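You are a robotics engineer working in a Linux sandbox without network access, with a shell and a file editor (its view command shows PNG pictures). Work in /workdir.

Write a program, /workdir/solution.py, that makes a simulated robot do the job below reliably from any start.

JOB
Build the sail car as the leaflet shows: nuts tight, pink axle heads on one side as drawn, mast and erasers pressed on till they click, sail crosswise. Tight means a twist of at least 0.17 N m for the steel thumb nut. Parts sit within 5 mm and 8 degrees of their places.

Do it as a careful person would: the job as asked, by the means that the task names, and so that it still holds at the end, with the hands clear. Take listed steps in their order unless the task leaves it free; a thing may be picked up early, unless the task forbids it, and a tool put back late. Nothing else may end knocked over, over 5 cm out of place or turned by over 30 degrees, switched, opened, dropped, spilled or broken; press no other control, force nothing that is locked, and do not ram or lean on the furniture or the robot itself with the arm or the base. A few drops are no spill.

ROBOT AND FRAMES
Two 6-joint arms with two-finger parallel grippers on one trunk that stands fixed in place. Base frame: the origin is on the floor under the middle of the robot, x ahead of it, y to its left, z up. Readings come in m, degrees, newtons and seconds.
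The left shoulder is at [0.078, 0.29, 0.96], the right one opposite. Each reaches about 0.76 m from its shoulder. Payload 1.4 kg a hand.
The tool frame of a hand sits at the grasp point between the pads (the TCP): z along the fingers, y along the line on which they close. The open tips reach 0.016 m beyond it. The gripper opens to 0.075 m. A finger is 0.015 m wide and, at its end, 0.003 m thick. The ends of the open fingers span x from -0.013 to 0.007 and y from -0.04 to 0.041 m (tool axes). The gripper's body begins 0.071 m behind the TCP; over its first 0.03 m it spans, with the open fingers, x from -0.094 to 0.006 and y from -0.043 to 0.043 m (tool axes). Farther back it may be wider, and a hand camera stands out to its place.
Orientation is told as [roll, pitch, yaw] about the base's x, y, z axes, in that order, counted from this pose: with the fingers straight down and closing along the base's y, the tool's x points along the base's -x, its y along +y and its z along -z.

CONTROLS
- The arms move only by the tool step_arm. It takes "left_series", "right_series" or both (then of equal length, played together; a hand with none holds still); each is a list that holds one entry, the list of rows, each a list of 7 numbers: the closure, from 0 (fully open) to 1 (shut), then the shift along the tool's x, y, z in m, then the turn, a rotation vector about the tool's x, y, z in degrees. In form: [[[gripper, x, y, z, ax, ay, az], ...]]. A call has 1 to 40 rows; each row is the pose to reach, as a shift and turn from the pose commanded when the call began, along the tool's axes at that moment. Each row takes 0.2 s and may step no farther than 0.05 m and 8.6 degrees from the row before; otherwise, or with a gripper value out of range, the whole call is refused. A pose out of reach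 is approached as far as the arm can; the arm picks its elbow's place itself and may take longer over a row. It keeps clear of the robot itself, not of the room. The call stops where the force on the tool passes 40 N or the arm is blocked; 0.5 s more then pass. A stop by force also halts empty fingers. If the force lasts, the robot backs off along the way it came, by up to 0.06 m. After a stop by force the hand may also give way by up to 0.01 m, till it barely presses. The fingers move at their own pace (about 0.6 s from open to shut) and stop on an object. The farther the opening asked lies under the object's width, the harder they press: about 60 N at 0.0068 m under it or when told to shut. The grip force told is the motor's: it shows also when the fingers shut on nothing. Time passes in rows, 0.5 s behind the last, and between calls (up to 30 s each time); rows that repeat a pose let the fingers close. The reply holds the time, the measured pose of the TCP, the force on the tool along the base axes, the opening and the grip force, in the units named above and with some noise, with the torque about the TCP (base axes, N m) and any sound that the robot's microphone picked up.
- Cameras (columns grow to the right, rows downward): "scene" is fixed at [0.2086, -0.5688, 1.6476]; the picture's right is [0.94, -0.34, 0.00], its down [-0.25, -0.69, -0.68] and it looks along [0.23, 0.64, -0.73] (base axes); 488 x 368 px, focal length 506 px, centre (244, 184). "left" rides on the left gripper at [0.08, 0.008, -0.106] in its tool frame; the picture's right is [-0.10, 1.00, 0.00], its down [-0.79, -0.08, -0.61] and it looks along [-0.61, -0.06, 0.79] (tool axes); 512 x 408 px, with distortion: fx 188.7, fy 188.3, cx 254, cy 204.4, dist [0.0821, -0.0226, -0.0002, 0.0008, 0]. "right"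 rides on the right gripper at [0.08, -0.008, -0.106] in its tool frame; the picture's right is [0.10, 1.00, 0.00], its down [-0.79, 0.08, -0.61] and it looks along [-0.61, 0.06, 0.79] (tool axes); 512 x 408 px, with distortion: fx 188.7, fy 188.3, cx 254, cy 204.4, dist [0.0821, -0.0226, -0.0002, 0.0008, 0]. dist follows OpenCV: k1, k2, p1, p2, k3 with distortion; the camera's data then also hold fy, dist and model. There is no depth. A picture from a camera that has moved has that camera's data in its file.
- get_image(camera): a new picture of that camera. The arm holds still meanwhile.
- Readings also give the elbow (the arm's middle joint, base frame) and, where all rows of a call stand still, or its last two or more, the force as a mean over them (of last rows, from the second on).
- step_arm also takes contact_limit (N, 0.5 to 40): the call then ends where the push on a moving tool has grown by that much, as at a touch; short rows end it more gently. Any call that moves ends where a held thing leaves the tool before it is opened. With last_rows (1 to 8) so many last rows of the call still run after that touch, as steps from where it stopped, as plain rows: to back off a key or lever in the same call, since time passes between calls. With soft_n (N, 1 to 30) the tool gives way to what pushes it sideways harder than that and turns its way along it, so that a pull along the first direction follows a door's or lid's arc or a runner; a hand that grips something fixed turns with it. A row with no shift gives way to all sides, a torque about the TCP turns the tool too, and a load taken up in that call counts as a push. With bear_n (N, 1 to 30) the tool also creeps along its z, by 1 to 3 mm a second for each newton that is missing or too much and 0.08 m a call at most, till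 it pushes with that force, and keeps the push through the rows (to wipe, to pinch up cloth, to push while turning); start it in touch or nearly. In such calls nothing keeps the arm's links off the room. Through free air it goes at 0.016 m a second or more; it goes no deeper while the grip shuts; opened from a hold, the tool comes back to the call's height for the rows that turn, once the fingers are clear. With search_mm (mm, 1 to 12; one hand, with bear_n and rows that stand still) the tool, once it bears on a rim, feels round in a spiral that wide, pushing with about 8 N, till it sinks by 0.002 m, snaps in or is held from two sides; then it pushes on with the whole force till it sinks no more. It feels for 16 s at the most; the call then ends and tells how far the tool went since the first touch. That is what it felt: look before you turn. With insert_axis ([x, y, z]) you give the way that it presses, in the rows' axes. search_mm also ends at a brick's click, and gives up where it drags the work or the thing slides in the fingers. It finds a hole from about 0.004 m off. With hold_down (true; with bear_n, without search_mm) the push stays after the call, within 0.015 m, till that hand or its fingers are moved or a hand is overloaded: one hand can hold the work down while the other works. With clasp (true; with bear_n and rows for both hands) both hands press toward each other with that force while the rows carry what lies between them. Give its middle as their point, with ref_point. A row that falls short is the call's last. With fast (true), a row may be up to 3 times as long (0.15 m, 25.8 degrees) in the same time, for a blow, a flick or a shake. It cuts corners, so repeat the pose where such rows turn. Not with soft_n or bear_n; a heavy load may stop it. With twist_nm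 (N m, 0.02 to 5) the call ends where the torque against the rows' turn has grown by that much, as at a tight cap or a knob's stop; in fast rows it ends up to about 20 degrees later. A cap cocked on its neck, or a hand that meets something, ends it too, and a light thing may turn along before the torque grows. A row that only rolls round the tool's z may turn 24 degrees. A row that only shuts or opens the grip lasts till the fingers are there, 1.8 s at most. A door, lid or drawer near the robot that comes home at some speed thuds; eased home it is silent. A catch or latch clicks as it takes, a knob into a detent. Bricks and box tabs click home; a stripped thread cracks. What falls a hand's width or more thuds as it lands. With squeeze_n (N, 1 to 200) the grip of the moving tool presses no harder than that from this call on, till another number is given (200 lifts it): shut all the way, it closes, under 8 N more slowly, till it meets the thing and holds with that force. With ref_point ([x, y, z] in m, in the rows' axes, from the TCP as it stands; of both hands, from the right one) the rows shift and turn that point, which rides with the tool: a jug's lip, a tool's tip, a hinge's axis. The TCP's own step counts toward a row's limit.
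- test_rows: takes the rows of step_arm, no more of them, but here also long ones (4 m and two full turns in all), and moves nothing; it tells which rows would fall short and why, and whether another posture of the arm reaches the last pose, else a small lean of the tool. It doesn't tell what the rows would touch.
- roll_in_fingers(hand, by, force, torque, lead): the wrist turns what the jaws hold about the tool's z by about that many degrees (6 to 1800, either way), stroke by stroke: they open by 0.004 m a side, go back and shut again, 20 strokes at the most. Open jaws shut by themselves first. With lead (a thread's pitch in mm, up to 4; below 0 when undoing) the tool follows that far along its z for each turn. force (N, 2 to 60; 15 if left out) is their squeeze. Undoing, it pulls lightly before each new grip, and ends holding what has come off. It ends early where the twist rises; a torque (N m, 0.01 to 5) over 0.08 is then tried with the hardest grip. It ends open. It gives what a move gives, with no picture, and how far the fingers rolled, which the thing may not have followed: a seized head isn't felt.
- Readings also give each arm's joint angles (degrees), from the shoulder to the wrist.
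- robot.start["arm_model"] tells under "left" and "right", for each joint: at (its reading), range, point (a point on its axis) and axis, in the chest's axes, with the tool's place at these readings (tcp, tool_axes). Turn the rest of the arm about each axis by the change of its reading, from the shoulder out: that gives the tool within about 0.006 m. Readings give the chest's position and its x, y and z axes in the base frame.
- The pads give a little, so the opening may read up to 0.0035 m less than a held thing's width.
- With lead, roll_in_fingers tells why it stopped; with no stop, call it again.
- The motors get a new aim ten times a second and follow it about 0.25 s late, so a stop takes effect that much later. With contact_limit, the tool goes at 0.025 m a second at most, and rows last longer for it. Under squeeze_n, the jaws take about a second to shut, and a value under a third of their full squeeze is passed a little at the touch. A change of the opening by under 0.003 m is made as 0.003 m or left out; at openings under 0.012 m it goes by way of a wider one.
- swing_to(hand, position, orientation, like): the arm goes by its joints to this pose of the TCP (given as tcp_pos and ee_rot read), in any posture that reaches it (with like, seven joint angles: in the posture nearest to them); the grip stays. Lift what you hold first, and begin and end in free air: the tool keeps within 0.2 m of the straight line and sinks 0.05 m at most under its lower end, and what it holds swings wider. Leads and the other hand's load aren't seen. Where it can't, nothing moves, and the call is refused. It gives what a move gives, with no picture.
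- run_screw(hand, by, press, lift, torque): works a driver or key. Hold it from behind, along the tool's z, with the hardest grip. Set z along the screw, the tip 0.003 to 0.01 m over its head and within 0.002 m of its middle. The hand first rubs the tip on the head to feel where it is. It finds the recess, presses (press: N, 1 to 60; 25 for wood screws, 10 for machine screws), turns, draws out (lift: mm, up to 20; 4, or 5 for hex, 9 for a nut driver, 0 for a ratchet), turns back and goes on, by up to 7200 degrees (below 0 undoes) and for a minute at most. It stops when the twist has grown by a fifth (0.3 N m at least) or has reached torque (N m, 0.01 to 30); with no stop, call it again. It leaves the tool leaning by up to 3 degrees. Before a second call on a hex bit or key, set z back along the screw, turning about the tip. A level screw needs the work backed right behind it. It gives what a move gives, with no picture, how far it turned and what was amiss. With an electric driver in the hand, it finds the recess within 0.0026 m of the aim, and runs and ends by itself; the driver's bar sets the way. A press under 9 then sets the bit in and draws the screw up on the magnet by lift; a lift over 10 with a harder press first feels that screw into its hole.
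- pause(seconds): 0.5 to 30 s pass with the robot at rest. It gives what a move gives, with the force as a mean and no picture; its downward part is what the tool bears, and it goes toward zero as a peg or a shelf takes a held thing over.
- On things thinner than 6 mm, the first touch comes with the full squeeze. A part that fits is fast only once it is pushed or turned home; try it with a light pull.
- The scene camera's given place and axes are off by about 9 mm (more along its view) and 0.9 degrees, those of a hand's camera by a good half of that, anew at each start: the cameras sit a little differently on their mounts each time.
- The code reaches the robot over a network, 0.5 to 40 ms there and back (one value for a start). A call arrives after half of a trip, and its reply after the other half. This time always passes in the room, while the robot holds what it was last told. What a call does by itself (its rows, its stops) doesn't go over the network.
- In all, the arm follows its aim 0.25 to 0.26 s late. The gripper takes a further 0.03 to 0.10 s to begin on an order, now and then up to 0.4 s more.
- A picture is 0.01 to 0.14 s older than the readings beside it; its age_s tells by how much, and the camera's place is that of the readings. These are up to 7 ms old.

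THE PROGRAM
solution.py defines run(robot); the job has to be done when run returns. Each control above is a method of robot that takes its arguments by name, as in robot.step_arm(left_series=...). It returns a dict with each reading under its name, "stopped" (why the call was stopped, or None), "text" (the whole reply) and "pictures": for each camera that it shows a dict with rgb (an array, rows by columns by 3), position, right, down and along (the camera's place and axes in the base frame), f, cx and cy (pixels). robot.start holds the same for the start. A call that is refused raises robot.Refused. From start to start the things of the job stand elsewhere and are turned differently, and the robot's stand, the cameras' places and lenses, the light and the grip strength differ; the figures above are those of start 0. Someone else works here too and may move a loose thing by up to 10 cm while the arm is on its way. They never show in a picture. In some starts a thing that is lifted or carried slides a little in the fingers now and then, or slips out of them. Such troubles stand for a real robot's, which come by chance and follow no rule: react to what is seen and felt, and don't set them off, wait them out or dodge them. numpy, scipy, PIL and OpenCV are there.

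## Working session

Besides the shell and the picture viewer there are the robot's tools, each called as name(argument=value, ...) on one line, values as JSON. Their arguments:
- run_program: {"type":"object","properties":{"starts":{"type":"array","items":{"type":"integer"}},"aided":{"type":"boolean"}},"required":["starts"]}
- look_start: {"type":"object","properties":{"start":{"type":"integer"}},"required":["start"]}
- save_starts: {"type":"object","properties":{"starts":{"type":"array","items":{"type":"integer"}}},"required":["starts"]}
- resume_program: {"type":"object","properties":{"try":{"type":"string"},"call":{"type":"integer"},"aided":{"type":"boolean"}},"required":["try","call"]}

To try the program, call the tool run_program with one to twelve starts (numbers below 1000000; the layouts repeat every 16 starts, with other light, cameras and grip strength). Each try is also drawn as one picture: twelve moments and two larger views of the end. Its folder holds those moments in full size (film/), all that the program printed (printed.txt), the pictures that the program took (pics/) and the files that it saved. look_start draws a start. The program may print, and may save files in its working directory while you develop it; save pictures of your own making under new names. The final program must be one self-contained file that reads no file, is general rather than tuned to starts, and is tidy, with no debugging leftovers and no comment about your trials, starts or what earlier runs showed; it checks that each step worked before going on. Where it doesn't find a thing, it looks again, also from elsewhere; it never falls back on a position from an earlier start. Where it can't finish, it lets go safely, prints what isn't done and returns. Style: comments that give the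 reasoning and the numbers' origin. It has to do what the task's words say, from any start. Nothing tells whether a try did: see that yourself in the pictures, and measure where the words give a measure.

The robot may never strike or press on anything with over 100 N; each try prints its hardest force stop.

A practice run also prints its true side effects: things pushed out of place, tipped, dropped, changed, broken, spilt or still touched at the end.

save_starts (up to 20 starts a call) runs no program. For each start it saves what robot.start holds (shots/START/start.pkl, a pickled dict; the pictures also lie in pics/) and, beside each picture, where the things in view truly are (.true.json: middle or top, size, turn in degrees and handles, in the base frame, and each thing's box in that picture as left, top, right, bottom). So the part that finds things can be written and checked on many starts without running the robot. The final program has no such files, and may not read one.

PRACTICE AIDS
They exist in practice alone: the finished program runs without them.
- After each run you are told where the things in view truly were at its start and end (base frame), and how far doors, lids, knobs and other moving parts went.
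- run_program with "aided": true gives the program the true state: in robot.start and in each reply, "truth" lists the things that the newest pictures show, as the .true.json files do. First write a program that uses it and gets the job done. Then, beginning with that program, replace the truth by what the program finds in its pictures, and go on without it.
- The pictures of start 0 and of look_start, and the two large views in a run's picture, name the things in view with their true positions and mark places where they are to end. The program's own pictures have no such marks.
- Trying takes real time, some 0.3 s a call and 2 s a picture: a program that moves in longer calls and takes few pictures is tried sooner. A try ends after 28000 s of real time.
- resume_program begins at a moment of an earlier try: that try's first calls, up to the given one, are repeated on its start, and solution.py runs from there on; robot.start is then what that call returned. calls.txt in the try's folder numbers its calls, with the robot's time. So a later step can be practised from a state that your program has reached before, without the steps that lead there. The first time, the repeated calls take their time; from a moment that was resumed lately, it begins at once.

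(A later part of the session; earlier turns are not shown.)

```bash
cd /workdir; cat src/a_head.py src/c_kin.py
```

```text
import copy
import itertools
from functools import partial

import cv2
import numpy as np
from scipy.linalg import block_diag
from scipy.spatial import ConvexHull, cKDTree
from scipy.spatial.transform import Rotation

X, Y, Z = np.eye(3)


# ---------------------------------------------------------------------------------------------
# Poses: 4 x 4 matrices. Lengths are in mm and angles in degrees, except at the robot's calls.
# ---------------------------------------------------------------------------------------------

def unit(v):
    v = np.asarray(v, float)
    return v / np.maximum(np.linalg.norm(v, axis=-1, keepdims=True), 1e-12)


def turn(vector):
    """The rotation matrix of a rotation vector in degrees."""
    return cv2.Rodrigues(np.radians(np.asarray(vector, float)))[0]


def turn_of(R):
    """The rotation vector, in degrees, of a rotation matrix or a pose."""
    return Rotation.from_matrix(R[:3, :3]).as_rotvec(degrees=True)


def pose(p=(0, 0, 0), R=None):
    T = np.eye(4)
    T[:3, 3] = p
    if R is not None:
        T[:3, :3] = R
    return T


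def inv(T):
    return pose(-T[:3, :3].T @ T[:3, 3], T[:3, :3].T)


def apply(T, points):
    return np.asarray(points, float) @ T[:3, :3].T + T[:3, 3]


def nudge(step):
    """The pose of six numbers: a shift and a rotation vector."""
    return pose(step[:3], turn(step[3:]))


def offset(A, B):
    """The six numbers that lead from pose A to pose B, in A's axes."""
    D = inv(A) @ B
    return np.r_[D[:3, 3], turn_of(D)]


def shifted(T, shift):
    return pose(shift) @ T


def turned(T, vector, about):
    """T after a rotation about a point; vector and point are in the frame that T is given in."""
    R = turn(vector)
    return pose(about - R @ about, R) @ T


def angle(a, b):
    return np.degrees(np.arccos(np.clip(unit(a) @ unit(b), -1, 1)))


def swing(a, b):
    """The shortest rotation vector that takes direction a to direction b."""
    axis = np.cross(unit(a), unit(b))
    if np.linalg.norm(axis) < 1e-9:
        axis = np.cross(a, X if abs(unit(a)[0]) < 0.9 else Y)
    return unit(axis) * angle(a, b)


def along(p, direction):
    """A pose at p whose z axis has the given direction."""
    return pose(p, turn(swing(Z, direction)))


def rms(values):
    return float(np.sqrt(np.mean(np.square(values))))


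def spread(*deviations):
    """The covariance of independent numbers with these standard deviations."""
    return np.diag(np.square(deviations).astype(float))


def between(A, B, share):
    """The pose on the straight way from A to B."""
    return A @ nudge(share * offset(A, B))


# ---------------------------------------------------------------------------------------------
# An arm's geometry, as robot.start["arm_model"] gives it. side is +1 (left) or -1 (right).
# ---------------------------------------------------------------------------------------------

ROOT = np.array([60.0, 300.0, 0.0])     # the left arm's first joint, from the chest
SHOULDER, UPPER, FORE, WRIST, HAND = 20.0, 264.0, 252.24, 74.0, 166.5      # the links' lengths
BEND = 13.76                            # the elbow's reading when the arm is straight
ASIDE = 44.0                            # the TCP lies this far off the roll axis, along the tool's x
LOWEST = np.array([-148.0, -88, 2, -88, 2, -118])
HIGHEST = np.array([173.0, 118, 175, 88, 178, 118])
DOWN = np.diag([-1.0, 1.0, -1.0])       # the tool's axes at roll, pitch, yaw = 0


def spin(axis, degrees):
    """Rotation matrices about x, y or z (axis 0, 1 or 2) for one angle or many."""
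    a, i, j = np.radians(degrees), (axis + 1) % 3, (axis + 2) % 3
    R = np.zeros(np.shape(a) + (3, 3))
    R[..., axis, axis] = 1
    R[..., i, i] = R[..., j, j] = np.cos(a)
    R[..., j, i], R[..., i, j] = np.sin(a), -np.sin(a)
    return R


def chain(q, side):
    """For six joint angles: a point on each joint's axis, those axes, and the tool's pose from the chest."""
    A = spin(2, -side * q[0])
    upper, fore, B = A @ spin(1, [q[1], q[1] + q[2] - BEND, q[1] + q[2] + q[3]])
    C = B @ spin(0, -side * (q[4] - 90))
    R = C @ spin(2, -side * q[5])
    points = np.cumsum([ROOT * [1, side, 1], SHOULDER * A[:, 0], UPPER * upper[:, 2], FORE * fore[:, 2],
                        WRIST * B[:, 2], HAND * C[:, 2]], axis=0)
    axes = np.array([-side * Z, A[:, 1], A[:, 1], A[:, 1], -side * B[:, 0], -side * C[:, 2]])
    return points, axes, pose(points[5] + ASIDE * R[:, 0], R)


def jacobian(q, side, at=(0, 0, 0)):
    """How a point of the tool shifts and turns (chest's axes) for each degree of each joint."""
    points, axes, T = chain(q, side)
    return np.vstack([np.radians(np.cross(axes, apply(T, at) - points)).T, axes.T])


def solve_joints(T, side):
    """The joint angles for one tool pose or many (from the chest), and the reach to spare in mm."""
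    R = T[..., :3, :3]
    w = T[..., :3, 3] - HAND * R[..., 2] - ASIDE * R[..., 0] - ROOT * [1, side, 1]
    bearing = np.degrees(np.arctan2(w[..., 1], w[..., 0]))
    M = spin(2, -bearing) @ R
    pitch = np.degrees(np.arctan2(M[..., 0, 2], M[..., 2, 2])) % 360
    lean = -np.degrees(np.arcsin(np.clip(M[..., 1, 2], -1, 1)))
    N = spin(0, -lean) @ spin(1, -pitch) @ M
    roll = np.degrees(np.arctan2(N[..., 1, 0], N[..., 0, 0]))
    out = np.hypot(w[..., 0], w[..., 1]) - SHOULDER - WRIST * np.sin(np.radians(pitch))
    up = w[..., 2] - WRIST * np.cos(np.radians(pitch))
    span = np.hypot(out, up)
    bend = np.arccos(np.clip((span ** 2 - UPPER ** 2 - FORE ** 2) / (2 * UPPER * FORE), -1, 1))
    shoulder = np.degrees(np.arctan2(out, up) - np.arctan2(FORE * np.sin(bend), UPPER + FORE * np.cos(bend)))
    elbow = np.degrees(bend) + BEND
    q = np.stack([-side * bearing, shoulder, elbow, pitch - shoulder - elbow, 90 - side * lean, -side * roll], -1)
    return q, UPPER + FORE - span
```

```bash
cd /workdir; cat src/d_kit.py
```

```text
# ---------------------------------------------------------------------------------------------
# The kit. Its sizes were measured in close-up pictures. The board's frame has its origin in the
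# middle of the board's top, x toward the car's nose, y to the car's left and z up.
# ---------------------------------------------------------------------------------------------

# Colours as they look on a face that points up and on one that points sideways.
SLATE, TABLE = ((85, 115, 135), (70, 60, 45)), ((175, 175, 135), (105, 105, 80))
PLY, GROOVE = ((190, 190, 155), (65, 60, 40)), ((120, 120, 100), (70, 65, 45))
WOOD, CORK = ((140, 115, 80), (65, 50, 30)), ((130, 115, 80), (85, 75, 50))
TYRE, BLUE = ((170, 185, 165), (105, 120, 105)), ((30, 60, 140), (20, 40, 95))
GREEN, YELLOW = ((55, 160, 95), (25, 90, 45)), ((185, 175, 55), (130, 120, 30))
PINK, CEDAR = ((185, 130, 185), (130, 85, 130)), ((185, 175, 130), (140, 125, 90))
PURPLE, WHITE = ((100, 60, 160), (65, 35, 110)), ((195, 210, 215), (125, 135, 135))
RED, ORANGE = ((160, 50, 50), (115, 35, 35)), ((205, 125, 45), (140, 80, 25))
GREY, HOLE = ((55, 62, 66), (35, 40, 40)), ((35, 35, 30), (30, 30, 25))

TABLE_TOP = -11.0           # the board is 11 mm thick
BOARD_HEIGHT = 751.0        # of its top, over the floor
CHASSIS_TOP, DECK_TOP, STUD_TOP = 32.0, 40.0, 52.0
STUD_X, AXLE_X, MAST_X = 28.0, 58.0, 102.5
WHEEL_Y, WHEEL_RADIUS, HUB_HALF = 47.5, 25.5, 10.8
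AXLE_LENGTH, HEAD_LENGTH, MAST_LENGTH, COLLAR_TOP = 159.0, 14.0, 162.0, 60.0
NUT_HEIGHT, ERASER_LENGTH, SAIL_HEIGHT = 14.0, 37.0, 75.0
WHEEL_STORES = ((0, 190), (0, 270), (-25, -190), (-25, -270))
HUB_STORES = ((50, -190), (50, -270))
AXLE_STORES = (-120, 120)

# How far off a thing may be, in mm and degrees: lying level or tilted, between the pads, and in the cradle.
LEVEL, TILTED = spread(1.5, 1.5, 0.3, 0.5, 0.5, 3), spread(2, 2, 0.7, 6, 6, 6)
SNUG, SLIPPED = spread(1, 0.4, 1, 0.6, 2, 0.6), spread(5, 0.5, 5, 1.5, 12, 1.5)
CRADLED = spread(0.4, 0.4, 0.05, 0.05, 0.05, 0.3)


def fence(x, y, half_x, half_y, bar, height):
    """Four low bars round a part's place."""
    x0, x1, y0, y1, z = x - half_x, x + half_x, y - half_y, y + half_y, (0, height)
    return [box((x0, x0 + bar), (y0, y1), z, WOOD), box((x1 - bar, x1), (y0, y1), z, WOOD),
            box((x0 + bar, x1 - bar), (y0, y0 + bar), z, WOOD), box((x0 + bar, x1 - bar), (y1 - bar, y1), z, WOOD)]


def make_board():
    """The board with its label, the chassis' cradle, and the holders of the other parts."""
    solids = [box((-150, 150), (-350, 350), (TABLE_TOP, 0), SLATE), box((-145, -131), (-60, 60), (0, 0.2), WHITE),
              box((-97.6, -85.7), (-24, 24), (0, 22), WOOD), box((121, 132.6), (-24, 24), (0, 22), WOOD),
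              box((-85.7, 121), (-24, 24), (0, 14), WOOD), box((107.3, 132.7), (-182.7, -157.3), (0, 22), WOOD),
              rod(0, 7.4, 4.7, 4.7, WOOD, (125, 105))]
    for s in (-1, 1):
        solids.append(box((-25.8, 25.8), (s * 35.8, s * 45.4), (0, 26), WOOD))
        solids.append(box((-145, -85), (-255 + s * 46, -255 + s * 53.7), (0, 8), WOOD))
        for x in (-AXLE_X, AXLE_X):
            solids += fence(x, s * WHEEL_Y, 22, 11.7, 3.3, 5.8)
    for x, y in WHEEL_STORES:
        solids += fence(x, y, 22, 12, 3.1, 5.8)
    for x, y in HUB_STORES:
        solids += fence(x, y, 12, 23.1, 3.2, 3.2)
    for x, y in itertools.product(AXLE_STORES, (205, 285)):
        for x0, x1, top in ((-14, -5.6, 16.7), (-5.6, 5.6, 12), (5.6, 14, 16.7)):
            solids.append(box((x + x0, x + x1), (y - 3.8, y + 3.8), (0, top), WOOD))
    return Thing('board', solids)


def make_table():
    """The table round the board, and the room taken by the leaning leaflet and by the tub behind the board."""
    leaflet = [(x + 0.75 * (z - TABLE_TOP), y, z) for x in (180, 230) for y in (-400, 400) for z in (TABLE_TOP, 260)]
    return Thing('table', [box((-197, 400), (-520, 480), (TABLE_TOP - 25, TABLE_TOP), TABLE, False),
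                           Hull(leaflet, (BEYOND, BEYOND), False),
                           box((130, 400), (-650, -355), (TABLE_TOP, 100), (BEYOND, BEYOND), False)])


def make_shelf():
    """The plate that carries the arms, in the chest's frame."""
    return Thing('shelf', [box((-90, 170), (-430, 430), (-110, -65), GREY, False)])


def ground(points):
    """The height of the board or the table under the points."""
    return np.where((np.abs(points[..., :2]) <= (150, 350)).all(-1), 0, TABLE_TOP)


def make_chassis():
    width, height, a, b = (-35, 35), (14.5, CHASSIS_TOP), AXLE_X - 5.8, AXLE_X + 5.8
    solids = [box(x, width, height, PLY) for x in ((-85, -b), (-a, a), (b, 85))]
    solids += [box((85, 120), (-20, 20), height, PLY), rod(31, CHASSIS_TOP + 0.05, 5.75, 5.75, HOLE, (MAST_X, 0))]
    for s in (-1, 1):
        solids += [box((s * a, s * b), width, (14.5, 21), GROOVE), rod(CHASSIS_TOP, STUD_TOP, 3, 3, STEEL, (s * STUD_X, 0))]
    return Thing('chassis', solids)


def spins(step, flips=False):
    """Turns about a part's own z, so many degrees apart; with `flips` also with that axis reversed."""
    turns = [pose(R=spin(2, a)) for a in np.arange(0, 360, step)]
    return np.array(turns + [pose(R=spin(0, 180)) @ T for T in turns if flips])


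def grasp(point, pitch, depth, frame=np.eye(3)):
    """
    A tool pose in a part's frame. The fingers close along the frame's y and come down its z, pitched about
    y. The part's `point` lies between the pads, `depth` from their tips and in the middle of their width.
    """
    R = frame @ spin(1, -pitch) @ DOWN
    return pose(point - R @ [1 - 0.3 * max(depth - 6, 0), 0, TIP - depth], R)


def bite(height, pitch, depth):
    """A grasp across a rod along z. The pads reach `depth` past its axis, and cover it evenly round that height."""
    R = spin(1, -pitch) @ DOWN
    corners = np.array([(7.2, 0, 0), (7.2, 0, TIP), (-5.2, 0, TIP), (-18.5, 0, 0)]) @ R.T
    past = corners[:, 0] * np.sign(R[0, 2])
    past += depth - past.max()
    ends = [a + (b - a) * u / (u - v) for a, b, u, v in zip(corners, np.roll(corners, 1, 0), past, np.roll(past, 1))
            if (u > 0) != (v > 0)]
    return pose(height * Z - np.mean(ends, 0), R)


class Part(Thing):
    """
    A loose part. likes: the poses in which it looks the same. grasps: rows of (tool pose, width between the
    pads, cost). squeeze: in N. rests: how it can lie on a flat top. way_out: the lift that frees it.
    """

    def __init__(self, name, solids, T, likes, grasps, squeeze, rests, way_out=20.0):
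        super().__init__(name, solids, T)
        self.likes, self.squeeze, self.rests, self.way_out = likes, squeeze, rests, way_out
        self.grasps, self.widths, self.costs = (np.array(column) for column in zip(*grasps))
        self.round = len(likes) > 4
        self.known = self.sure = self.stored = T is not None
        self.doubt, self.fitted, self.roomy, self.leans = LEVEL, False, {}, []

    def nearest(self, place):
        """Of the poses that look like `place`, the one nearest to the part's own."""
        like = max(place @ self.likes, key=lambda T: (T[:3, :3] * self.T[:3, :3]).sum())
        return pose(like[:3, 3], turn(swing(self.axis, like[:3, 2])) @ self.T[:3, :3]) if self.round else like

    def lose(self):
        self.known = self.sure = self.stored = self.fitted = False

    def squash(self, share):
        """Shows the part as it looks when the pads, which close along its y, leave it this share of its width."""


class Eraser(Part):

    def squash(self, share):
        self._edges = None
        for solid in self.solids:
            solid.scale = np.array([1, min(share, 1), 1])


def make_deck():
    solids = [box((-80, 80), (-28, 28), (-4, 4), GREEN)]
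    solids += [rod(-4.05, 4.05, 4.3, 4.3, HOLE, (x, 0)) for x in (-STUD_X, STUD_X)]
    grasps = [(grasp(0 * Z, pitch, depth), 56, abs(depth - 3) / 2)
              for pitch in range(-45, 46, 5) for depth in (0, 1, 2, 3)]
    return Part('deck', solids, pose((-115, -255, 12), spin(2, 90)), spins(180, True), grasps, 25, [pose(4 * Z)])


def make_nut():
    """A twelve-sided head, 10 mm high, on a boss. The origin lies halfway up the whole."""
    half = NUT_HEIGHT / 2
    solids = [rod(-3, half, 11.85, 11.85, STEEL), rod(-half, -3, 7, 7, STEEL), rod(-half - 0.05, half + 0.05, 3.5, 3.5, HOLE)]
    grasps = [(grasp(2 * Z, pitch, depth), 23.5, (6 - depth) / 2) for pitch in range(-180, 180, 5) for depth in (2, 4, 6)]
    # One that lies on its head is turned over in two goes, by way of its side. For that the hand has to lean far
    # over, and so to take it high up. Let go 12 degrees short of its side, it falls onto it.
    grasps += [(grasp(-1 * Z, s * pitch, 2), 23.5, 3) for pitch in range(125, 160, 5) for s in (-1, 1)]
    nut = Part('nut', solids, None, spins(10), grasps, 20, [pose(half * Z), along(half * Z, -Z), along(11.7 * Z, X)])
    nut.leans = [pose(13 * Z, spin(1, 102))]
    return nut


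def make_wheel(x, y):
    solids = [rod(-5.9, 5.9, WHEEL_RADIUS, WHEEL_RADIUS, TYRE), rod(-6, 6, 24.7, 24.7, BLUE),
              rod(-HUB_HALF, HUB_HALF, 9.3, 9.3, CORK), rod(-HUB_HALF - 0.05, HUB_HALF + 0.05, 6.3, 6.3, HOLE)]
    # By the faces, between the rim and the hub; a wheel that has fallen over only by the tyre.
    grasps = [(grasp(19 * Y, pitch, 5, spin(0, -90)), 12, (pitch / 30) ** 2) for pitch in range(-40, 41, 10)]
    grasps += [(grasp(0 * Z, pitch, 4), 51, 6) for pitch in range(-60, 61, 10)]
    rests = [along(WHEEL_RADIUS * Z, X), pose(12.8 * Z, spin(1, 16))]
    return Part('wheel', solids, along((x, y, WHEEL_RADIUS), Y), spins(10, True), grasps, 20, rests)


def pencil(start, length, radius, paint):
    """A pencil's shaft from `start` on, its sharpened cone and its lead."""
    return [rod(start, length - 15, radius, radius, paint), rod(length - 15, length - 4.4, radius, 2.3, CEDAR),
            rod(length - 4.4, length, 2.3, 0.8, HOLE if paint is YELLOW else paint)]


def make_axle(x):
    solids = [rod(0, HEAD_LENGTH, 8.3, 8.3, PINK)] + pencil(HEAD_LENGTH, AXLE_LENGTH, 4.85, YELLOW)
    # By the head, so that it can be pushed all the way in.
    grasps = [(bite(height, pitch, depth), 16.5, abs(height - 7) / 2 + (8 - depth) / 3)
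              for pitch in range(-140, 141, 10) if abs(pitch) > 30 for height in (4, 7) for depth in (5, 8)]
    return Part('axle', solids, along((x, 318.5, 17.1), -Y), spins(10), grasps, 30, [along(8.3 * Z, (1, 0, -0.025))])


def make_eraser(name, paint, T):
    """A cap eraser: its opening lies at the origin, and z runs to its closed end."""
    solids = [rod(0, 28.5, 8.3, 8.3, paint), rod(28.5, ERASER_LENGTH, 8.3, 3.8, paint),
              rod(-0.05, 1, 6.6, 6.6, 0.55 * np.array(paint))]
    grasps = [(bite(height, pitch, depth), 16.5, abs(height - 19) / 4 + (5.5 - depth) / 1.5)
              for pitch in range(-140, 141, 10) if abs(pitch) > 30 for height in (15, 19) for depth in (3.5, 5.5)]
    return Eraser(name, solids, T, spins(10), grasps, 12, [along(8.3 * Z, X)])


def make_mast():
    solids = pencil(0, MAST_LENGTH, 5.35, PURPLE) + [rod(COLLAR_TOP - 5, COLLAR_TOP, 7.6, 7.6, TYRE)]
    # The lower the grasp, the less a slant in the fingers moves the foot.
    grasps = [(grasp(height * Z, pitch, 12), 10, height / 30)
              for pitch in range(-130, 131, 10) for height in range(40, 131, 10) if abs(height - COLLAR_TOP) > 15]
    return Part('mast', solids, pose((120, -170, 0)), spins(10), grasps, 60, [along(5.3 * Z, (1, 0, 0.04))], 35)


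def make_sail():
    height = (0, SAIL_HEIGHT)
    solids = [box((-0.9, 0.9), (-45.6, 45.6), height, WHITE), rod(*height, 7.2, 7.2, WHITE),
              rod(-0.05, SAIL_HEIGHT + 0.05, 5.6, 5.6, HOLE)]
    solids += [box((-1, 1), (s * 18.8, s * 34.3), height, RED) for s in (-1, 1)]
    # By the tube, a finger on either side of the card, which lets them close up to 30 degrees askew.
    grasps = [(grasp(level * Z, pitch, 7, spin(2, 90 + skew)), 14.5, (skew / 20) ** 2)
              for pitch in range(-100, 101, 5) for skew in range(-20, 21, 10) for level in (62, 69)]
    return Part('sail', solids, pose((120, -275, 0)), spins(180), grasps, 10, [np.eye(4)], 40)


# ---------------------------------------------------------------------------------------------
# A hand's shape, in the tool frame of the left one; the right one is its mirror image in y.
# ---------------------------------------------------------------------------------------------

TIP = 15.5          # the fingertips reach this far beyond the TCP
FULL_GAP = 75.0

# The fingers' outline as the hand's camera sees it: the finger's side (0: the rail), and the corners.
OUTLINE = ((-1, ((7.25, -1.66, 11.77), (7.43, -6.22, -14.96), (7.77, -23.03, -56.2), (6.3, -24.52, -63.27), (-40, -24.09, -63.42))),
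           (-1, ((-53.45, -1.75, -41.74), (-18.3, 0, -0.18), (-5.13, 0, 14.53), (6.95, 0, 13.65))),
           (1, ((-41.98, 25.21, -69.89), (3.92, 24.64, -70.3), (7.11, 22.29, -51.8), (7.73, 6.48, -15.38), (6.21, 2.38, 13.69))),
           (1, ((3.01, 0, 14.53), (-5.62, 0, 14.79), (-18.73, 0, 0.04), (-49.49, 1.84, -36.65))),
           (1, ((7.16, -12.2, -65.35), (6.92, -31.99, -65.25))),
           (0, ((-0.68, -1.3, -71.55), (-0.47, -19.4, -71.66))))


def make_finger(outward):
    """A thin wedge at the tip and a thick one behind it; the pad lies in the plane y = 0."""
    waist = [(7.5, 0, -15), (7.5, 6.5, -15), (-31, 0, -15), (-31, 3, -15)]
    tip = [(x, y, TIP) for x in (7.2, -5.2) for y in (0, 2.4)]
    root = [(7.5, 23, -54), (7, 25, -70), (7, 0, -70), (-42, 25, -70), (-78, 0, -70), (-78, 3, -70)]
    heel = [(x, y, z) for x, z in ((-55, -44), (-55, -70), (-96, -70), (-96, -62)) for y in (0, 8)]
    return Thing('finger', [Hull(np.array(corners) * [1, outward, 1], GREY, False)
                            for corners in (waist + tip, waist + root, heel)])


def make_palm(side):
    """The gripper's body, its motor, and the camera on its stick."""
    camera = list(itertools.product((-18, 18), (-17, 17), (-32, 2))) @ spin(1, 37.5)
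    return Thing('palm', [box((-94, 7), (-47, 47), (-101, -69), GREY, False),
                          rod(-150, -101, 36, 36, GREY, (-ASIDE, 0), False),
                          Round((-15, 0, -135), (85, 8 * side, -126), 7, 7, GREY, False),
                          Hull(camera + [80, 8 * side, -106], GREY, False)])


def make_link(length, radius):
    return Thing('link', [rod(-radius, length + radius, radius, radius, (BEYOND, BEYOND), seen=False)])
```

```bash
cd /workdir; cat src/e_arm.py src/f_move.py
```

```text
# ---------------------------------------------------------------------------------------------
# An arm: where its hand truly is, and how it has to be told to get somewhere.
# ---------------------------------------------------------------------------------------------

STIFFNESS = np.array([80.0, 80, 80, 10, 10, 10])        # N m a radian that a joint trails its aim
FRICTION = np.array([0.17, 0.3, 0.17, 0.27, 0.27, 0.24])    # degrees that a moving joint trails for friction
PARKED = np.array([0.0, 0, 100, 75, 90, 0])             # folded up in front of its shoulder, clear of the kit


class Trouble(Exception):
    """Something has gone otherwise than planned."""


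class NoWay(Trouble):
    """No clear way was found; nothing has moved."""


class Flaws:
    """
    The readings miss the hand by some mm and degrees. Nearly all of that comes from the joints' zeros, their
    sag under the arm's weight, the board's place and the camera's mount. These 24 numbers are fitted to the
    places that the camera has found for the hand. What is left over is passed on to postures near by.
    """
    PRIOR = np.r_[[2.5] * 6, 0.01, 0.2, 0.3, 0.8, 0.8, 0.5, 20, 20, 4, 0.3, 0.3, 2, 0.5, 0.5, 0.5, 0.2, 0.2, 0.2] ** 2
    NEAR, ANEW = spread(0.7, 0.7, 0.7, 0.12, 0.12, 0.12), spread(0.25, 0.25, 0.25, 0.05, 0.05, 0.05)

    def __init__(self, side, chest):
        self.side, self.chest, self.x, self.fixes = side, chest, np.zeros(24), []
        self.postures, self.weights = np.zeros((0, 6)), np.zeros((0, 6))
        self.slopes, self.inverse = np.zeros((0, 24)), np.zeros((0, 0))

    @property
    def base(self):
        """The chest's pose in the board's frame."""
        return nudge(self.x[12:18]) @ self.chest

    def weight(self, q):
        """The torques, in N m, of about a kilogram each at the elbow, the wrist and the gripper."""
        points, axes, T = chain(q, self.side)
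        levers = np.array([points[2], points[3], apply(T, (-40, 0, -130))])[:, None] - points
        return -0.00981 * (np.cross(axes, levers)[..., 2] * (np.arange(6) < [[2], [3], [6]])).sum(0)

    def bent(self, q):
        return q + self.x[:6] + self.x[6:12] * self.weight(q)

    def likeness(self, q):
        return np.exp(-0.5 * (((q - self.postures) / [15, 15, 20, 25, 25, 40]) ** 2).sum(1))

    def tip(self, q):
        return nudge(self.x[18:] + self.NEAR @ (self.likeness(q) @ self.weights))

    def pose(self, q):
        """The tool's true pose at these readings."""
        return self.base @ chain(self.bent(q), self.side)[2] @ self.tip(q)

    def joints(self, T):
        """The readings at which the tool truly has this pose."""
        q = solve_joints(inv(self.base) @ T, self.side)[0]
        for _ in range(2):
            q = q + solve_joints(inv(self.base) @ T @ inv(self.tip(q)), self.side)[0] - self.bent(q)
        return q

    def many_joints(self, T):
        """The same, roughly, for many poses; and the reach that is left to the arm as it is told."""
        q, spare = solve_joints(inv(self.base) @ T, self.side)
        typical = np.array([0.0, 40, 80, 40, 90, 0])
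        q = q + typical - self.bent(typical)
        told = (UPPER + FORE) * (1 - np.cos(np.radians(np.maximum(q[..., 2] - BEND, 0)) / 2))
        return q, np.minimum(spare, told)

    def slope(self, q):
        """The tool's pose without the part passed on, and how it goes with each of the 24 numbers."""
        bent = self.bent(q)
        flange = chain(bent, self.side)[2]
        T = self.base @ flange @ nudge(self.x[18:])
        J = block_diag(flange[:3, :3].T, flange[:3, :3].T) @ jacobian(bent, self.side)
        board = block_diag(T[:3, :3].T, T[:3, :3].T)
        board[:3, 3:] = T[:3, :3].T @ np.radians(np.cross(np.eye(3), T[:3, 3])).T
        return T, np.c_[J, J * self.weight(q), board, np.eye(6)]

    def learn(self, q, T, doubt):
        self.fixes = self.fixes[-44:] + [(q, T, doubt)]
        self.postures = np.array([fix[0] for fix in self.fixes])
        rest = np.kron([self.likeness(q) for q in self.postures], self.NEAR)
        rest += block_diag(*[fix[2] + self.ANEW for fix in self.fixes])
        for _ in range(3 if len(self.fixes) < 4 else 1):
            poses, slopes = zip(*[self.slope(q) for q in self.postures])
            self.slopes = np.vstack(slopes)
            misses = np.concatenate([offset(T, fix[1]) for T, fix in zip(poses, self.fixes)])
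            self.inverse = np.linalg.inv(self.slopes * self.PRIOR @ self.slopes.T + rest)
            weights = self.inverse @ (misses + self.slopes @ self.x)
            self.x, self.weights = self.PRIOR * (weights @ self.slopes), weights.reshape(-1, 6)

    def doubt(self, q):
        """The covariance of pose(q), in the tool's frame."""
        slope = self.slope(q)[1]
        shared = slope * self.PRIOR @ self.slopes.T + np.kron(self.likeness(q), self.NEAR)
        return slope * self.PRIOR @ slope.T + self.NEAR + self.ANEW - shared @ self.inverse @ shared.T


class Arm:
    """q: the joints as read. aim: as last told. T: the tool's true pose. load, hold: a part, and its pose in the tool."""

    def __init__(self, name, start):
        self.name, self.side = name, 1 if name == 'left' else -1
        self.chest = pose(1000 * np.asarray(start['chest position']), np.array(start['chest axes']).T)
        self.flaws = Flaws(self.side, self.chest)
        self.palm, self.fingers = make_palm(self.side), [make_finger(-1), make_finger(1)]
        self.links = [make_link(FORE, 34), make_link(WRIST - 10, 36), make_link(0, 38)]
        self.hand = [self.palm] + self.fingers
        self.load = self.hold = None
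        self.take(start)
        self.aim, self.droop, self.opening = self.q, np.zeros(6), FULL_GAP
        self.mount = inv(self.read) @ View(start['pictures'][name]).T

    def take(self, reply):
        R = Rotation.from_euler('xyz', reply[self.name + '_ee_rot'], degrees=True).as_matrix() @ DOWN
        self.read = pose(1000 * np.asarray(reply[self.name + '_tcp_pos']), R)
        self.q = solve_joints(inv(self.chest) @ self.read, self.side)[0]
        self.gap = 1000 * reply[self.name + '_finger_gap']
        self.refresh()

    def refresh(self):
        self.T = self.flaws.pose(self.q)
        self.show()

    def show(self, q=None, T=None, gap=None):
        """Puts the arm's model, with its load, in a posture (by default the present one) and returns its things."""
        if q is None:
            q, T = self.q, self.T
        points, _, flange = chain(self.flaws.bent(q), self.side)
        base = self.flaws.base
        points, T = apply(base, points), base @ flange if T is None else T
        self.palm.T = T
        for finger, outward in zip(self.fingers, (-1, 1)):
            finger.T = T @ pose(outward * (self.gap if gap is None else gap) / 2 * Y)
        for link, a, b in zip(self.links, points[2:], points[3:]):
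            link.T = along(a, b - a)
        if self.load:
            self.load.T = T @ self.hold
        return self.things

    @property
    def things(self):
        return self.hand + self.links + ([self.load] if self.load else [])

    def rows(self, aims):
        """step_arm's rows for a series of joint aims."""
        origin, closure = chain(self.aim, self.side)[2], float(np.clip(1 - self.opening / FULL_GAP, 0, 1))
        steps = [offset(origin, chain(q, self.side)[2]) for q in aims]
        return [[closure, *map(float, step[:3] / 1000), *map(float, step[3:])] for step in steps]

    def paced(self, corners, pace=45.0, degrees=8.0):
        """Joint aims, a row apart, through the corners; a row goes `pace` mm or so many degrees at the most."""
        corners = np.array(corners)
        fine = np.vstack([corners[:1]] + [np.linspace(a, b, 2 + int(np.abs(b - a).max() / 3))[1:]
                                          for a, b in zip(corners, corners[1:])])
        poses = [chain(q, self.side)[2] for q in fine]
        steps = np.array([offset(A, B) for A, B in zip(poses, poses[1:])])
        lengths = np.maximum(np.linalg.norm(steps[:, :3], axis=1) / pace, np.linalg.norm(steps[:, 3:], axis=1) / degrees)
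        way = np.r_[0, np.cumsum(lengths + 1e-9)]
        # A soft arm swings, so the speed builds up and dies down over two rows.
        for n in itertools.count(1):
            speed = np.minimum(1, np.minimum(np.arange(1, n + 1), np.arange(n, 0, -1)) / 2.5)
            if speed.sum() >= way[-1]:
                at = np.cumsum(speed) / speed.sum() * way[-1]
                return list(np.array([np.interp(at, way, column) for column in fine.T]).T)

    def strain(self, q, force, at):
        """By how many degrees the joints' aims must lead, for a point `at` of the tool to push with this force."""
        J = jacobian(self.flaws.bent(q), self.side, at)[:3]
        return np.degrees(np.degrees(J.T @ (self.flaws.base[:3, :3].T @ force)) / 1000 / STIFFNESS)

    def unease(self, T):
        """For many tool poses: how awkward each is (infinite out of reach), and the joints."""
        q, spare = self.flaws.many_joints(T)
        margin = np.minimum(q - LOWEST, HIGHEST - q).min(-1)
        cost = (np.maximum(45 - spare, 0) / 20) ** 2 + (np.maximum(20 - margin, 0) / 10) ** 2
        cost += ((q[..., 4] - 90) / 70) ** 2 + (q[..., 5] / 150) ** 2
        # A nearly straight arm sticks: it needs 10 mm to spare, which bends the elbow by 22 degrees.
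        return np.where((spare > 10) & (margin > 4), cost, np.inf), q

    def calibrate(self, views):
        """Finds the camera's place on the hand from the outline of the open fingers."""
        points, runs = [], []
        for finger, corners in OUTLINE:
            corners = (np.array(corners) + finger * FULL_GAP / 2 * Y) * [1, self.side, 1]
            for a, b in zip(corners, corners[1:]):
                for share in np.linspace(0.08, 0.92, 4 + int(np.linalg.norm(b - a) / 2)):
                    points.append(a + share * (b - a))
                    runs.append(unit(b - a))
        points, runs = apply(inv(self.mount), points), np.array(runs) @ self.mount[:3, :3]
        run = views[0].pixels(points + 0.1 * runs) - views[0].pixels(points)
        dark_to_light = np.tile(weigh(np.full(3, 0.9)), (len(points), 1))
        sets = [Edges(view, points, self.side * unit(run[:, ::-1] * [-1, 1]), dark_to_light, np.ones(len(points)))
                for view in views]
        doubt = spread(3.5, 3.5, 5.5, 0.35, 0.35, 0.35)     # as the task gives it: 5 mm and half a degree
        start = guess(sets, lambda shifts, turns: [v.pixels((points - shifts[:, None]) @ turns) for v in views], doubt)
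        x, _, hits = settle(lambda x: [v.pixels(apply(inv(nudge(x)), points)) for v in views], sets,
                            np.linalg.inv(doubt), (4, 3, 2, 1.5), start)
        if hits.mean() > 0.6:
            self.mount = self.mount @ nudge(x)
        return hits.mean() > 0.6


# ---------------------------------------------------------------------------------------------
# Moving among the things.
# ---------------------------------------------------------------------------------------------

class Moving:
    """The two arms, the things on the table, and the ways to move the one among the other."""

    def __init__(self, robot):
        self.robot, self.clicks, self.random = robot, 0, np.random.default_rng(1)
        self.left, self.right = self.arms = Arm('left', robot.start), Arm('right', robot.start)
        self.board, self.table, self.shelf, self.chassis = make_board(), make_table(), make_shelf(), make_chassis()
        self.deck, self.mast, self.sail = make_deck(), make_mast(), make_sail()
        self.nuts = [make_nut(), make_nut()]
        self.wheels = [make_wheel(x, y) for x, y in WHEEL_STORES]
        self.axles = [make_axle(x) for x in AXLE_STORES]
        self.hubs = [make_eraser('hub eraser', WHITE, along((x, y + 18.2, 8.3), -Y)) for x, y in HUB_STORES]
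        self.cap = make_eraser('mast eraser', ORANGE, None)
        self.parts = [self.deck, *self.nuts, *self.wheels, *self.axles, *self.hubs, self.mast, self.sail, self.cap]

    def other(self, arm):
        return self.right if arm is self.left else self.left

    def standing(self, but=()):
        """The things whose places are known and that no hand holds."""
        loads = [arm.load for arm in self.arms]
        things = [self.board, self.table, self.shelf, self.chassis] + [p for p in self.parts if p.known]
        self.shelf.T = self.right.flaws.base
        return [thing for thing in things if thing not in loads and thing not in but]

    def everything(self):
        return self.standing() + self.left.things + self.right.things

    def call(self, control, **arguments):
        reply = getattr(self.robot, control)(**arguments)
        for arm in self.arms:
            arm.take(reply)
        self.clicks += any(line.startswith('heard') and ('snap' in line or 'click' in line) for line in reply['text'].splitlines())
        return reply

    def anchor(self, arm):
        """Rows count from the pose last told, which no reading gives; swing_to tells the arm a known one."""
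        aim = arm.q
        rot = Rotation.from_matrix(arm.read[:3, :3] @ DOWN).as_euler('xyz', degrees=True)
        try:
            self.call('swing_to', hand=arm.name, position=list(arm.read[:3, 3] / 1000), orientation=list(rot))
        except self.robot.Refused:
            pass
        arm.aim = aim

    def send(self, series, **options):
        """Plays each arm's joint aims, a row each."""
        limit = 3 if options.get('fast') else 1
        for arm, aims in series.items():
            series[arm] = []
            for a, b in zip([arm.aim] + aims, aims):
                step = offset(chain(a, arm.side)[2], chain(b, arm.side)[2])
                n = 1 + int(max(np.linalg.norm(step[:3]) / 48, np.linalg.norm(step[3:]) / 8.3) / limit)
                series[arm] += list(np.linspace(a, b, n + (n > 1) + 1)[1:])
        length = max(map(len, series.values()))
        for first in range(0, length, 40):
            part = {arm: (aims + aims[-1:] * length)[first:min(first + 40, length)] for arm, aims in series.items()}
            reply = self.call('step_arm', **{arm.name + '_series': [arm.rows(aims)] for arm, aims in part.items()}, **options)
            for arm, aims in part.items():
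                arm.aim = aims[-1]
                if reply['stopped']:
                    self.anchor(arm)
            if reply['stopped']:
                raise Trouble(reply['stopped'])

    def grip(self, arm, opening, squeeze=None):
        arm.opening = opening
        self.send({arm: [arm.aim]}, **({'squeeze_n': float(squeeze)} if squeeze else {}))

    def follow(self, arm, corners, pace, free=True, **options):
        """Takes the joints through these readings. Each aim leads by the joint's friction and droop."""
        leads = [FRICTION * np.clip((b - a) / 0.2, -1, 1) for a, b in zip([arm.q] + corners, corners)]
        aims = [q + lead + arm.droop for q, lead in zip(corners, leads)]
        self.send({arm: arm.paced([arm.aim] + aims, pace, 24 if options.get('fast') else min(8, pace / 3))}, **options)
        if free:
            arm.droop = arm.droop + 0.3 * np.clip(corners[-1] - arm.q, -1, 1)

    def glide(self, arm, T, pace=14.0, free=True):
        """Moves the tool in a straight line. free: nothing is going to be touched."""
        step = offset(arm.T, T)
        n = 1 + int(np.linalg.norm(step[:3]) / 25 + np.linalg.norm(step[3:]) / 8)
        self.follow(arm, [arm.flaws.joints(between(arm.T, T, (i + 1) / n)) for i in range(n)], pace, free)

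    def home_in(self, arm, T, at, tolerance, slack=None, tries=5):
        """
        The joints stick and slip, so a move ends a mm or two off. This corrects the aims till the tool's point
        `at` is within the tolerance of where pose T has it; along the direction `slack` it may be 2.5 times that.
        """
        care = np.eye(3) if slack is None else np.eye(3) - 0.6 * np.outer(slack, slack)
        for left in range(tries, -1, -1):
            miss, tilt = care @ (apply(T, at) - apply(arm.T, at)), turn_of(T @ inv(arm.T))
            if np.linalg.norm(miss) < tolerance and np.linalg.norm(tilt) < 1.5 or not left:
                return np.linalg.norm(miss) < tolerance
            R = arm.flaws.base[:3, :3]
            J = block_diag(care @ R, 0.7 * R) @ jacobian(arm.flaws.bent(arm.q), arm.side, at)
            step = np.linalg.solve(J.T @ J + 0.5 * np.eye(6), J.T @ np.r_[miss, 0.7 * tilt])
            bound = 2.5 * FRICTION + np.abs(step)
            self.send({arm: [arm.q + arm.droop + np.clip(arm.aim + 0.9 * step - arm.q - arm.droop, -bound, bound)]})

    def room(self, arm, q, within, but=(), alone=False):
        """How far the arm with its load would be from everything else at these joint readings."""
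        things = self.standing(but) + ([] if alone else self.other(arm).things)
        gap = clearance(arm.show(q, None, max(arm.gap, arm.opening)), things, within)
        arm.show()
        return gap

    def passable(self, arm, a, b, ends, but):
        """Whether the joints' straight way from a to b is clear: by 18 mm, or less near the trip's tight ends."""
        length, share = np.abs(b - a) @ [9, 9, 8, 4.5, 4, 2.2] / 1.6 + 1e-6, 0.0      # about the mm that the hand goes
        while share < 1:
            q = a + share * (b - a)
            p = chain(q, arm.side)[2][:3, 3]
            need = min([18] + [gap + 0.12 * np.linalg.norm(p - end) for end, gap in ends])
            gap = self.room(arm, q, need + 30, but)
            if gap < need:
                return False
            share += max(8, gap - need / 2) / length
        return True

    def travel(self, arm, goal, but=()):
        """Takes the arm round the things to a tool pose or to joint readings."""
        goal = arm.flaws.joints(goal) if goal.ndim == 2 else goal
        ends = [(chain(q, arm.side)[2][:3, 3], 0.6 * self.room(arm, q, 30, but) - 1.5) for q in (arm.q, goal)]
        # Leaning the upper arm back lifts the hand; bending the elbow with it draws the hand in as well.
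        lifts = [np.array([0, -back, bend, -bend / 2, 0, 0]) for back, bend in ((0, 0), (4, 0), (10, 0), (20, 5), (25, 25))]
        ways = sorted(([arm.q + a, goal + b] for a in lifts for b in lifts),
                      key=lambda way: sum(np.abs(np.diff([arm.q] + way + [goal], axis=0)) @ [1, 1, 1, 0.5, 0.5, 0.5]))
        ways += [[arm.q + a, PARKED, goal + b] for a in lifts for b in lifts]
        known = {}
        for way in ways:
            corners = [arm.q] + way + [goal]
            for a, b in sorted(zip(corners, corners[1:]), key=lambda leg: np.abs(leg[0] - leg[1]).sum()):
                key = (*a, *b)
                if key not in known:
                    known[key] = (b > LOWEST).all() and (b < HIGHEST).all() and self.passable(arm, a, b, ends, but)
                if not known[key]:
                    break
            else:
                corners = [b for a, b in zip(corners, corners[1:]) if np.abs(b - a).max() > 0] or [goal]
                return self.follow(arm, corners, 45)
        raise NoWay('no free way for the %s hand' % arm.name)

    def park(self, arm):
        if np.abs(arm.q - PARKED).max() > 5 and not arm.load:
            self.travel(arm, PARKED)
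```

```bash
cd /workdir; cat src/g_see.py
```

```text
# ---------------------------------------------------------------------------------------------
# Finding the board, the hands and the parts.
# ---------------------------------------------------------------------------------------------

SEEN = 0.42     # a thing counts as seen where this share of its edges is found; chance gives up to 0.35


def hues(rgb):
    tones = tone(rgb)
    return (tones - tones.mean(-1, keepdims=True)).astype(np.float32)


class Seeing(Moving):

    def shoot(self, arm):
        view = View(self.robot.get_image(camera=arm.name)['pictures'][arm.name])
        view.T = arm.T @ arm.mount
        return view

    def find_board(self, views):
        """Lays the pictures flat on the board's level and slides the kit's plan over them. Returns its pose."""
        cell = 5.0
        floor = np.dstack(np.broadcast_arrays(np.arange(100, 900, cell)[:, None], np.arange(-700, 800, cell), BOARD_HEIGHT))
        flat = np.zeros(floor.shape, np.float32)
        for view in views:
            px = view.project(floor)
            colours = hues(view.sample(px, view.rgb).clip(0, 255)) - np.median(hues(view.rgb[::4, ::4]), axis=(0, 1))
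            flat += np.clip(colours, -0.3, 0.3) * view.inside(px)[..., None]
        xs, ys = np.arange(-250, 251, cell), np.arange(-450, 451, cell)
        eye, points = 5000 * Z, np.dstack(np.broadcast_arrays(xs[:, None], ys, 0.0)).reshape(-1, 3)
        plan = hues(render(self.standing([self.shelf]), eye, unit(points - eye))[1]).reshape(len(xs), len(ys), 3)
        near = ((np.abs(xs) < 185)[:, None] & (np.abs(ys) < 390))
        plan = (plan - plan[near].mean(0)) * near[..., None]
        best = (-np.inf,)
        for yaw in range(-30, 31, 3):
            turned_plan = cv2.warpAffine(plan, cv2.getRotationMatrix2D((len(ys) // 2, len(xs) // 2), yaw, 1), plan.shape[1::-1])
            _, score, _, (j, i) = cv2.minMaxLoc(cv2.matchTemplate(flat, turned_plan, cv2.TM_CCORR))
            best = max(best, (score, i, j, yaw))
        _, i, j, yaw = best
        return pose(floor[i + len(xs) // 2, j + len(ys) // 2], spin(2, yaw))

    def survey(self):
        """Finds the board, each camera's mount and the first true place of each hand."""
        starts = {name: View(picture) for name, picture in self.robot.start['pictures'].items()}
        evidence = list(starts.values())
        for arm in self.arms:
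            self.anchor(arm)
        for arm in self.arms:
            views, calibrated = [starts[arm.name]], False
            for x, y, distance in ((-90, 70, 290), (-20, 130, 340), (-60, 0, 380), (0, 200, 300)):
                if not self.left.flaws.fixes:
                    board = self.find_board(evidence)
                    for each in self.arms:
                        each.flaws.chest = inv(board) @ each.chest
                        each.refresh()
                self.watch(arm, [(x, arm.side * y, 0)], distance, room=60)
                view = self.shoot(arm)
                views.append(view)
                evidence.append(copy.copy(view))
                evidence[-1].T = arm.read @ arm.mount
                calibrated = calibrated or arm.calibrate(views)
                view.T = arm.T @ arm.mount
                if calibrated and self.study({arm: view})[arm]:
                    self.hunt_all(view)
                    break
            else:
                raise Trouble('the %s hand finds no kit board' % arm.name)

    def study(self, views, doubts=None, strained=False):
        """
        Fits the hands' views and the things in `doubts` (thing: covariance). A hand learns from its view unless
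        it is `strained` by pressing. Tells for each arm and thing whether it was seen; if not, it stays as it was.
        """
        loose, riders, doubts = {}, {}, doubts or {}
        for arm, view in views.items():
            loose[view] = arm.T, 2 * arm.flaws.doubt(arm.q) + strained * spread(3, 3, 3, 1, 1, 1)
            riders.update({thing: view for thing in arm.hand + [arm.load] * bool(arm.load)})
        holders = {arm.load: arm for arm in self.arms}
        for thing, doubt in doubts.items():
            loose[thing] = holders[thing].T @ pose(10 * Z) if thing in holders else pose(thing.centre), doubt
        things = self.standing(doubts) + [t for t in doubts if t not in holders] + self.left.things + self.right.things
        marks = [self.board, self.chassis] + [p for p in self.parts if p.stored and p not in doubts]
        fit = Fit(list(views.values()), things, marks + list(doubts), loose, riders)
        seen = {thing: fit.share([thing]) > SEEN for thing in doubts}
        seen.update({arm: fit.share(marks, view) > 0.4 for arm, view in views.items()})
        self.note(fit, views, marks, doubts)
        for thing in doubts:
            if not seen[thing]:
                thing.T = fit.homes[thing]
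            elif thing in holders:
                holders[thing].hold = inv(holders[thing].palm.T) @ thing.T
        for part in marks[2:]:
            if fit.weights([part]).sum() > 40 and fit.share([part]) < 0.2 < fit.share(marks) - 0.3:
                part.lose()
        for arm, view in views.items():
            if seen[arm] and not strained:
                arm.flaws.learn(arm.q, view.T @ inv(arm.mount), fit.doubt(view))
        for arm in self.arms:
            arm.refresh()
        self.views = views
        return seen

    def note(self, *arguments):
        pass

    def look(self, arms, doubts=None, strained=False):
        return self.study({arm: self.shoot(arm) for arm in arms}, doubts, strained)

    def watch(self, arm, points, distance, across=None, room=22):
        """
        Takes a hand to where its camera sees the points from about that distance: from high up, or, given
        directions `across`, as squarely across them as it can.
        """
        points = np.array(points, float)
        # The fingers fill the lower half of the picture, so the points are put into the upper one.
        sights = unit([(x, y, 1) for x in (-0.45, 0, 0.45) for y in (-0.65, -0.35)])
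        turns = np.array([spin(2, yaw) @ spin(0, roll) @ spin(1, -pitch) @ DOWN for yaw in range(-150, 151, 15)
                          for pitch in range(-10, 71, 10) for roll in (-20, 0, 20)])
        poses = np.tile(np.eye(4), (len(turns), len(sights), 1, 1))
        lines = np.einsum('tij,sj->tsi', turns @ arm.mount[:3, :3], sights)
        poses[..., :3, :3] = turns[:, None]
        poses[..., :3, 3] = points.mean(0) - distance * lines - (turns @ arm.mount[:3, 3])[:, None]
        cost, q = arm.unease(poses)
        cost += np.abs(q - arm.q) @ [1, 1, 1, 0.5, 0.5, 0.5] / 100 + 2 * np.abs(sights[:, 0])
        cost += 3 * (1 + lines[..., 2]) if across is None else sum(8 * (lines @ unit(d)) ** 2 for d in across)
        cost += 30 * np.maximum(lines[..., 2] + 0.4, 0)       # looking down, it has the board in view as well
        cost[poses[..., 2, 3] < room + TIP] = np.inf
        for i in np.argsort(cost, axis=None)[:400]:
            i = np.unravel_index(i, cost.shape)
            eye = (poses[i] @ arm.mount)[:3, 3]
            if cost[i] == np.inf:
                break
            if self.room(arm, q[i], room) < room:
                continue
            far = render(self.standing() + self.other(arm).things + arm.show(q[i], poses[i]), eye, unit(points - eye))[0]
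            arm.show()
            if (far > np.linalg.norm(points - eye, axis=1) - 14).all():
                try:
                    return self.travel(arm, poses[i])
                except NoWay:
                    pass
        raise NoWay('no place from which the %s hand sees it' % arm.name)

    def strays(self, view):
        """The view without the edges that the model accounts for, and the rays to those left on the bare ground."""
        things, eye = self.everything(), view.T[:3, 3]
        known = np.zeros(view.size[::-1], np.uint8)
        known[tuple(np.rint(view.project(edges_of(view, things, things, 1.5).points)).astype(int).T[::-1])] = 1
        unknown = 1 - cv2.dilate(known, cv2.getStructuringElement(cv2.MORPH_ELLIPSE, (5, 5))).reshape(-1, 1)
        rest = copy.copy(view)
        rest.known_slopes = {blur: view.slopes(blur) * unknown for blur in (1.2, 2.5)}
        steep = np.linalg.norm(rest.slopes(1.2), axis=1).reshape(known.shape)[::2, ::2] > 0.15
        rays = view.rays(2 * np.argwhere(steep)[:, ::-1])
        far = np.minimum(render(things, eye, rays)[0], 1e4)
        points = eye + far[:, None] * rays
        return rest, rays[(np.abs(points[:, 2] - ground(points)) < 0.5) & (far < 450)]

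    def lies(self, part, view, spot):
        """Ways for the part to lie near a spot, each as (how well the picture agrees, pose, whether it is level)."""
        ways = [(spin(2, yaw) @ rest[:3, :3], None, 0) for rest in part.rests
                for yaw in ([0] if part.round and abs(rest[2, 2]) > 0.99 else range(0, 360, 15 if part.reach > 20 else 30))]
        # It may also hang from the board's edge down onto the table.
        for outward, edge in ((X, 150), (-X, 150), (Y, 350), (-Y, 350)):
            if abs(spot @ outward - edge) < 2 * part.reach:
                ways += [(turn(np.degrees(np.arcsin(-TABLE_TOP / span / part.reach)) * np.cross(Z, outward)) @ R, outward, edge)
                         for R, _, tilted in ways if not tilted and max(abs(R[2, 2]), abs(R[:, 2] @ outward)) > 0.8
                         for span in ((1.3, 0.96, 0.76) if abs(R[2, 2]) > 0.8 else (1.5,))]
        steps, found = np.linspace(-1, 1, 21) * (10 + 0.5 * part.reach), []
        for R, outward, edge in ways:
            spots = spot + np.array([(x, y, 0) for x in steps for y in steps])
            wire = (part.wire - part.middle) @ R.T
            spots[:, 2] = (TABLE_TOP if edge else ground(spots)) - wire[:, 2].min()
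            sunk = (ground(spots[:, None] + wire) - wire[:, 2]).max(1) - spots[:, 2]
            spots = spots[(sunk < 3) & (spots @ outward < edge + 0.75 * part.reach if edge else True)]
            if len(spots):
                part.T = pose(spots[np.linalg.norm(spots - spot, axis=1).argmin()] - R @ part.middle, R)
                edges = edges_of(view, [self.board, self.table, part], [part], 2.5 + part.reach / 20)
                if len(edges) > 12:
                    scores = edges.agreement(view.project(edges.points - part.centre + spots[:, None]),
                                             1.2 if part.reach < 30 else 2.5)
                    found.append((scores.max(), shifted(part.T, spots[scores.argmax()] - part.centre), not edge))
        return found

    def hunt(self, view, part):
        """Looks for a part among the stray edges of a view, and tells whether it is found."""
        (rest, rays), eye, found = self.strays(view), view.T[:3, 3], []
        points = (eye + rays * ((part.rests[0][2, 3] - eye[2]) / rays[:, 2:]))[::1 + len(rays) // 1500]
        near = np.linalg.norm(points[:, None] - points, axis=2) < part.reach
        best = 0.62, part.T, None       # the best of many tries has to be better than a single one
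        for _ in range(8):
            if len(points) and near.sum(1).max() > 8:
                group = near[near.sum(1).argmax()].copy()
                found += sorted(self.lies(part, rest, points[group].mean(0)), key=lambda way: -way[0])[:3]
                near[:, group] = False
        for score, T, level in sorted(found, key=lambda way: -way[0])[:7]:
            part.T, things = T, self.everything() + [part]
            if score > 0.2 and clearance([part], self.standing(), 1) > -5:
                doubt = LEVEL + spread(1, 1, 0, 0, 0, 6) if level else TILTED
                fit = Fit([view], things, [part], {part: (pose(part.centre), doubt)}, {})
                edges = edges_of(rest, things, [part])
                fresh = edges.agreement(view.project(edges.points)[None], 1.2)[0] if len(edges) else 0
                merit = 0.7 * fit.share([part]) + 0.5 * fresh - 0.03 * (not level)
                self.note2(part, score, level, fit.share([part]), merit, fresh)
                if merit > best[0]:
                    best = merit, part.T, 2 * fit.doubt(part) + 0.1 * doubt
        part.T, part.known = best[1], best[2] is not None
        if part.known:
            part.doubt, part.sure = best[2], best[0] > 0.8 and np.linalg.norm(part.centre - eye) < 230
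        return part.known

    def hunt_all(self, view):
        """Steel goes last: its edges may have any colour, so another part could pass for it."""
        missed = set()
        for part in sorted(self.parts, key=lambda part: part.name == 'nut'):
            if not part.known and part.name not in missed and not self.hunt(view, part):
                missed.add(part.name)

    def peer(self, point, distance):
        """Looks at a point with the nearer free hand, and for all parts that are missing."""
        for arm in sorted(self.arms, key=lambda arm: np.linalg.norm(apply(arm.flaws.base, ROOT * [1, arm.side, 1]) - point)):
            if not arm.load:
                try:
                    self.park(self.other(arm))
                    self.watch(arm, [point], distance)
                except NoWay:
                    continue
                if self.look([arm])[arm]:
                    return self.hunt_all(self.views[arm])

    def seek(self, part):
        """Looks from one place after the other, beginning near the part's last one, and then from close by."""
        spots = [np.array([x, y, 0.0]) for x in (-140, 0, 130) for y in (-270, -90, 90, 270)]
        for spot in [None] + 2 * sorted(spots, key=lambda spot: np.linalg.norm(spot - part.centre)):
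            if spot is not None:
                self.peer(spot, 250 + self.random.uniform(-40, 40))
            if part.known and not part.sure:
                part.lose()
                self.peer(part.centre, 160)
                part.sure = part.known and np.linalg.norm(part.centre - min(
                    (view.T[:3, 3] for view in self.views.values()), key=lambda eye: np.linalg.norm(eye - part.centre))) < 230
            if part.known and part.sure:
                return
        raise Trouble('the %s is nowhere to be seen' % part.name)

    def note2(self, *arguments):
        pass
```

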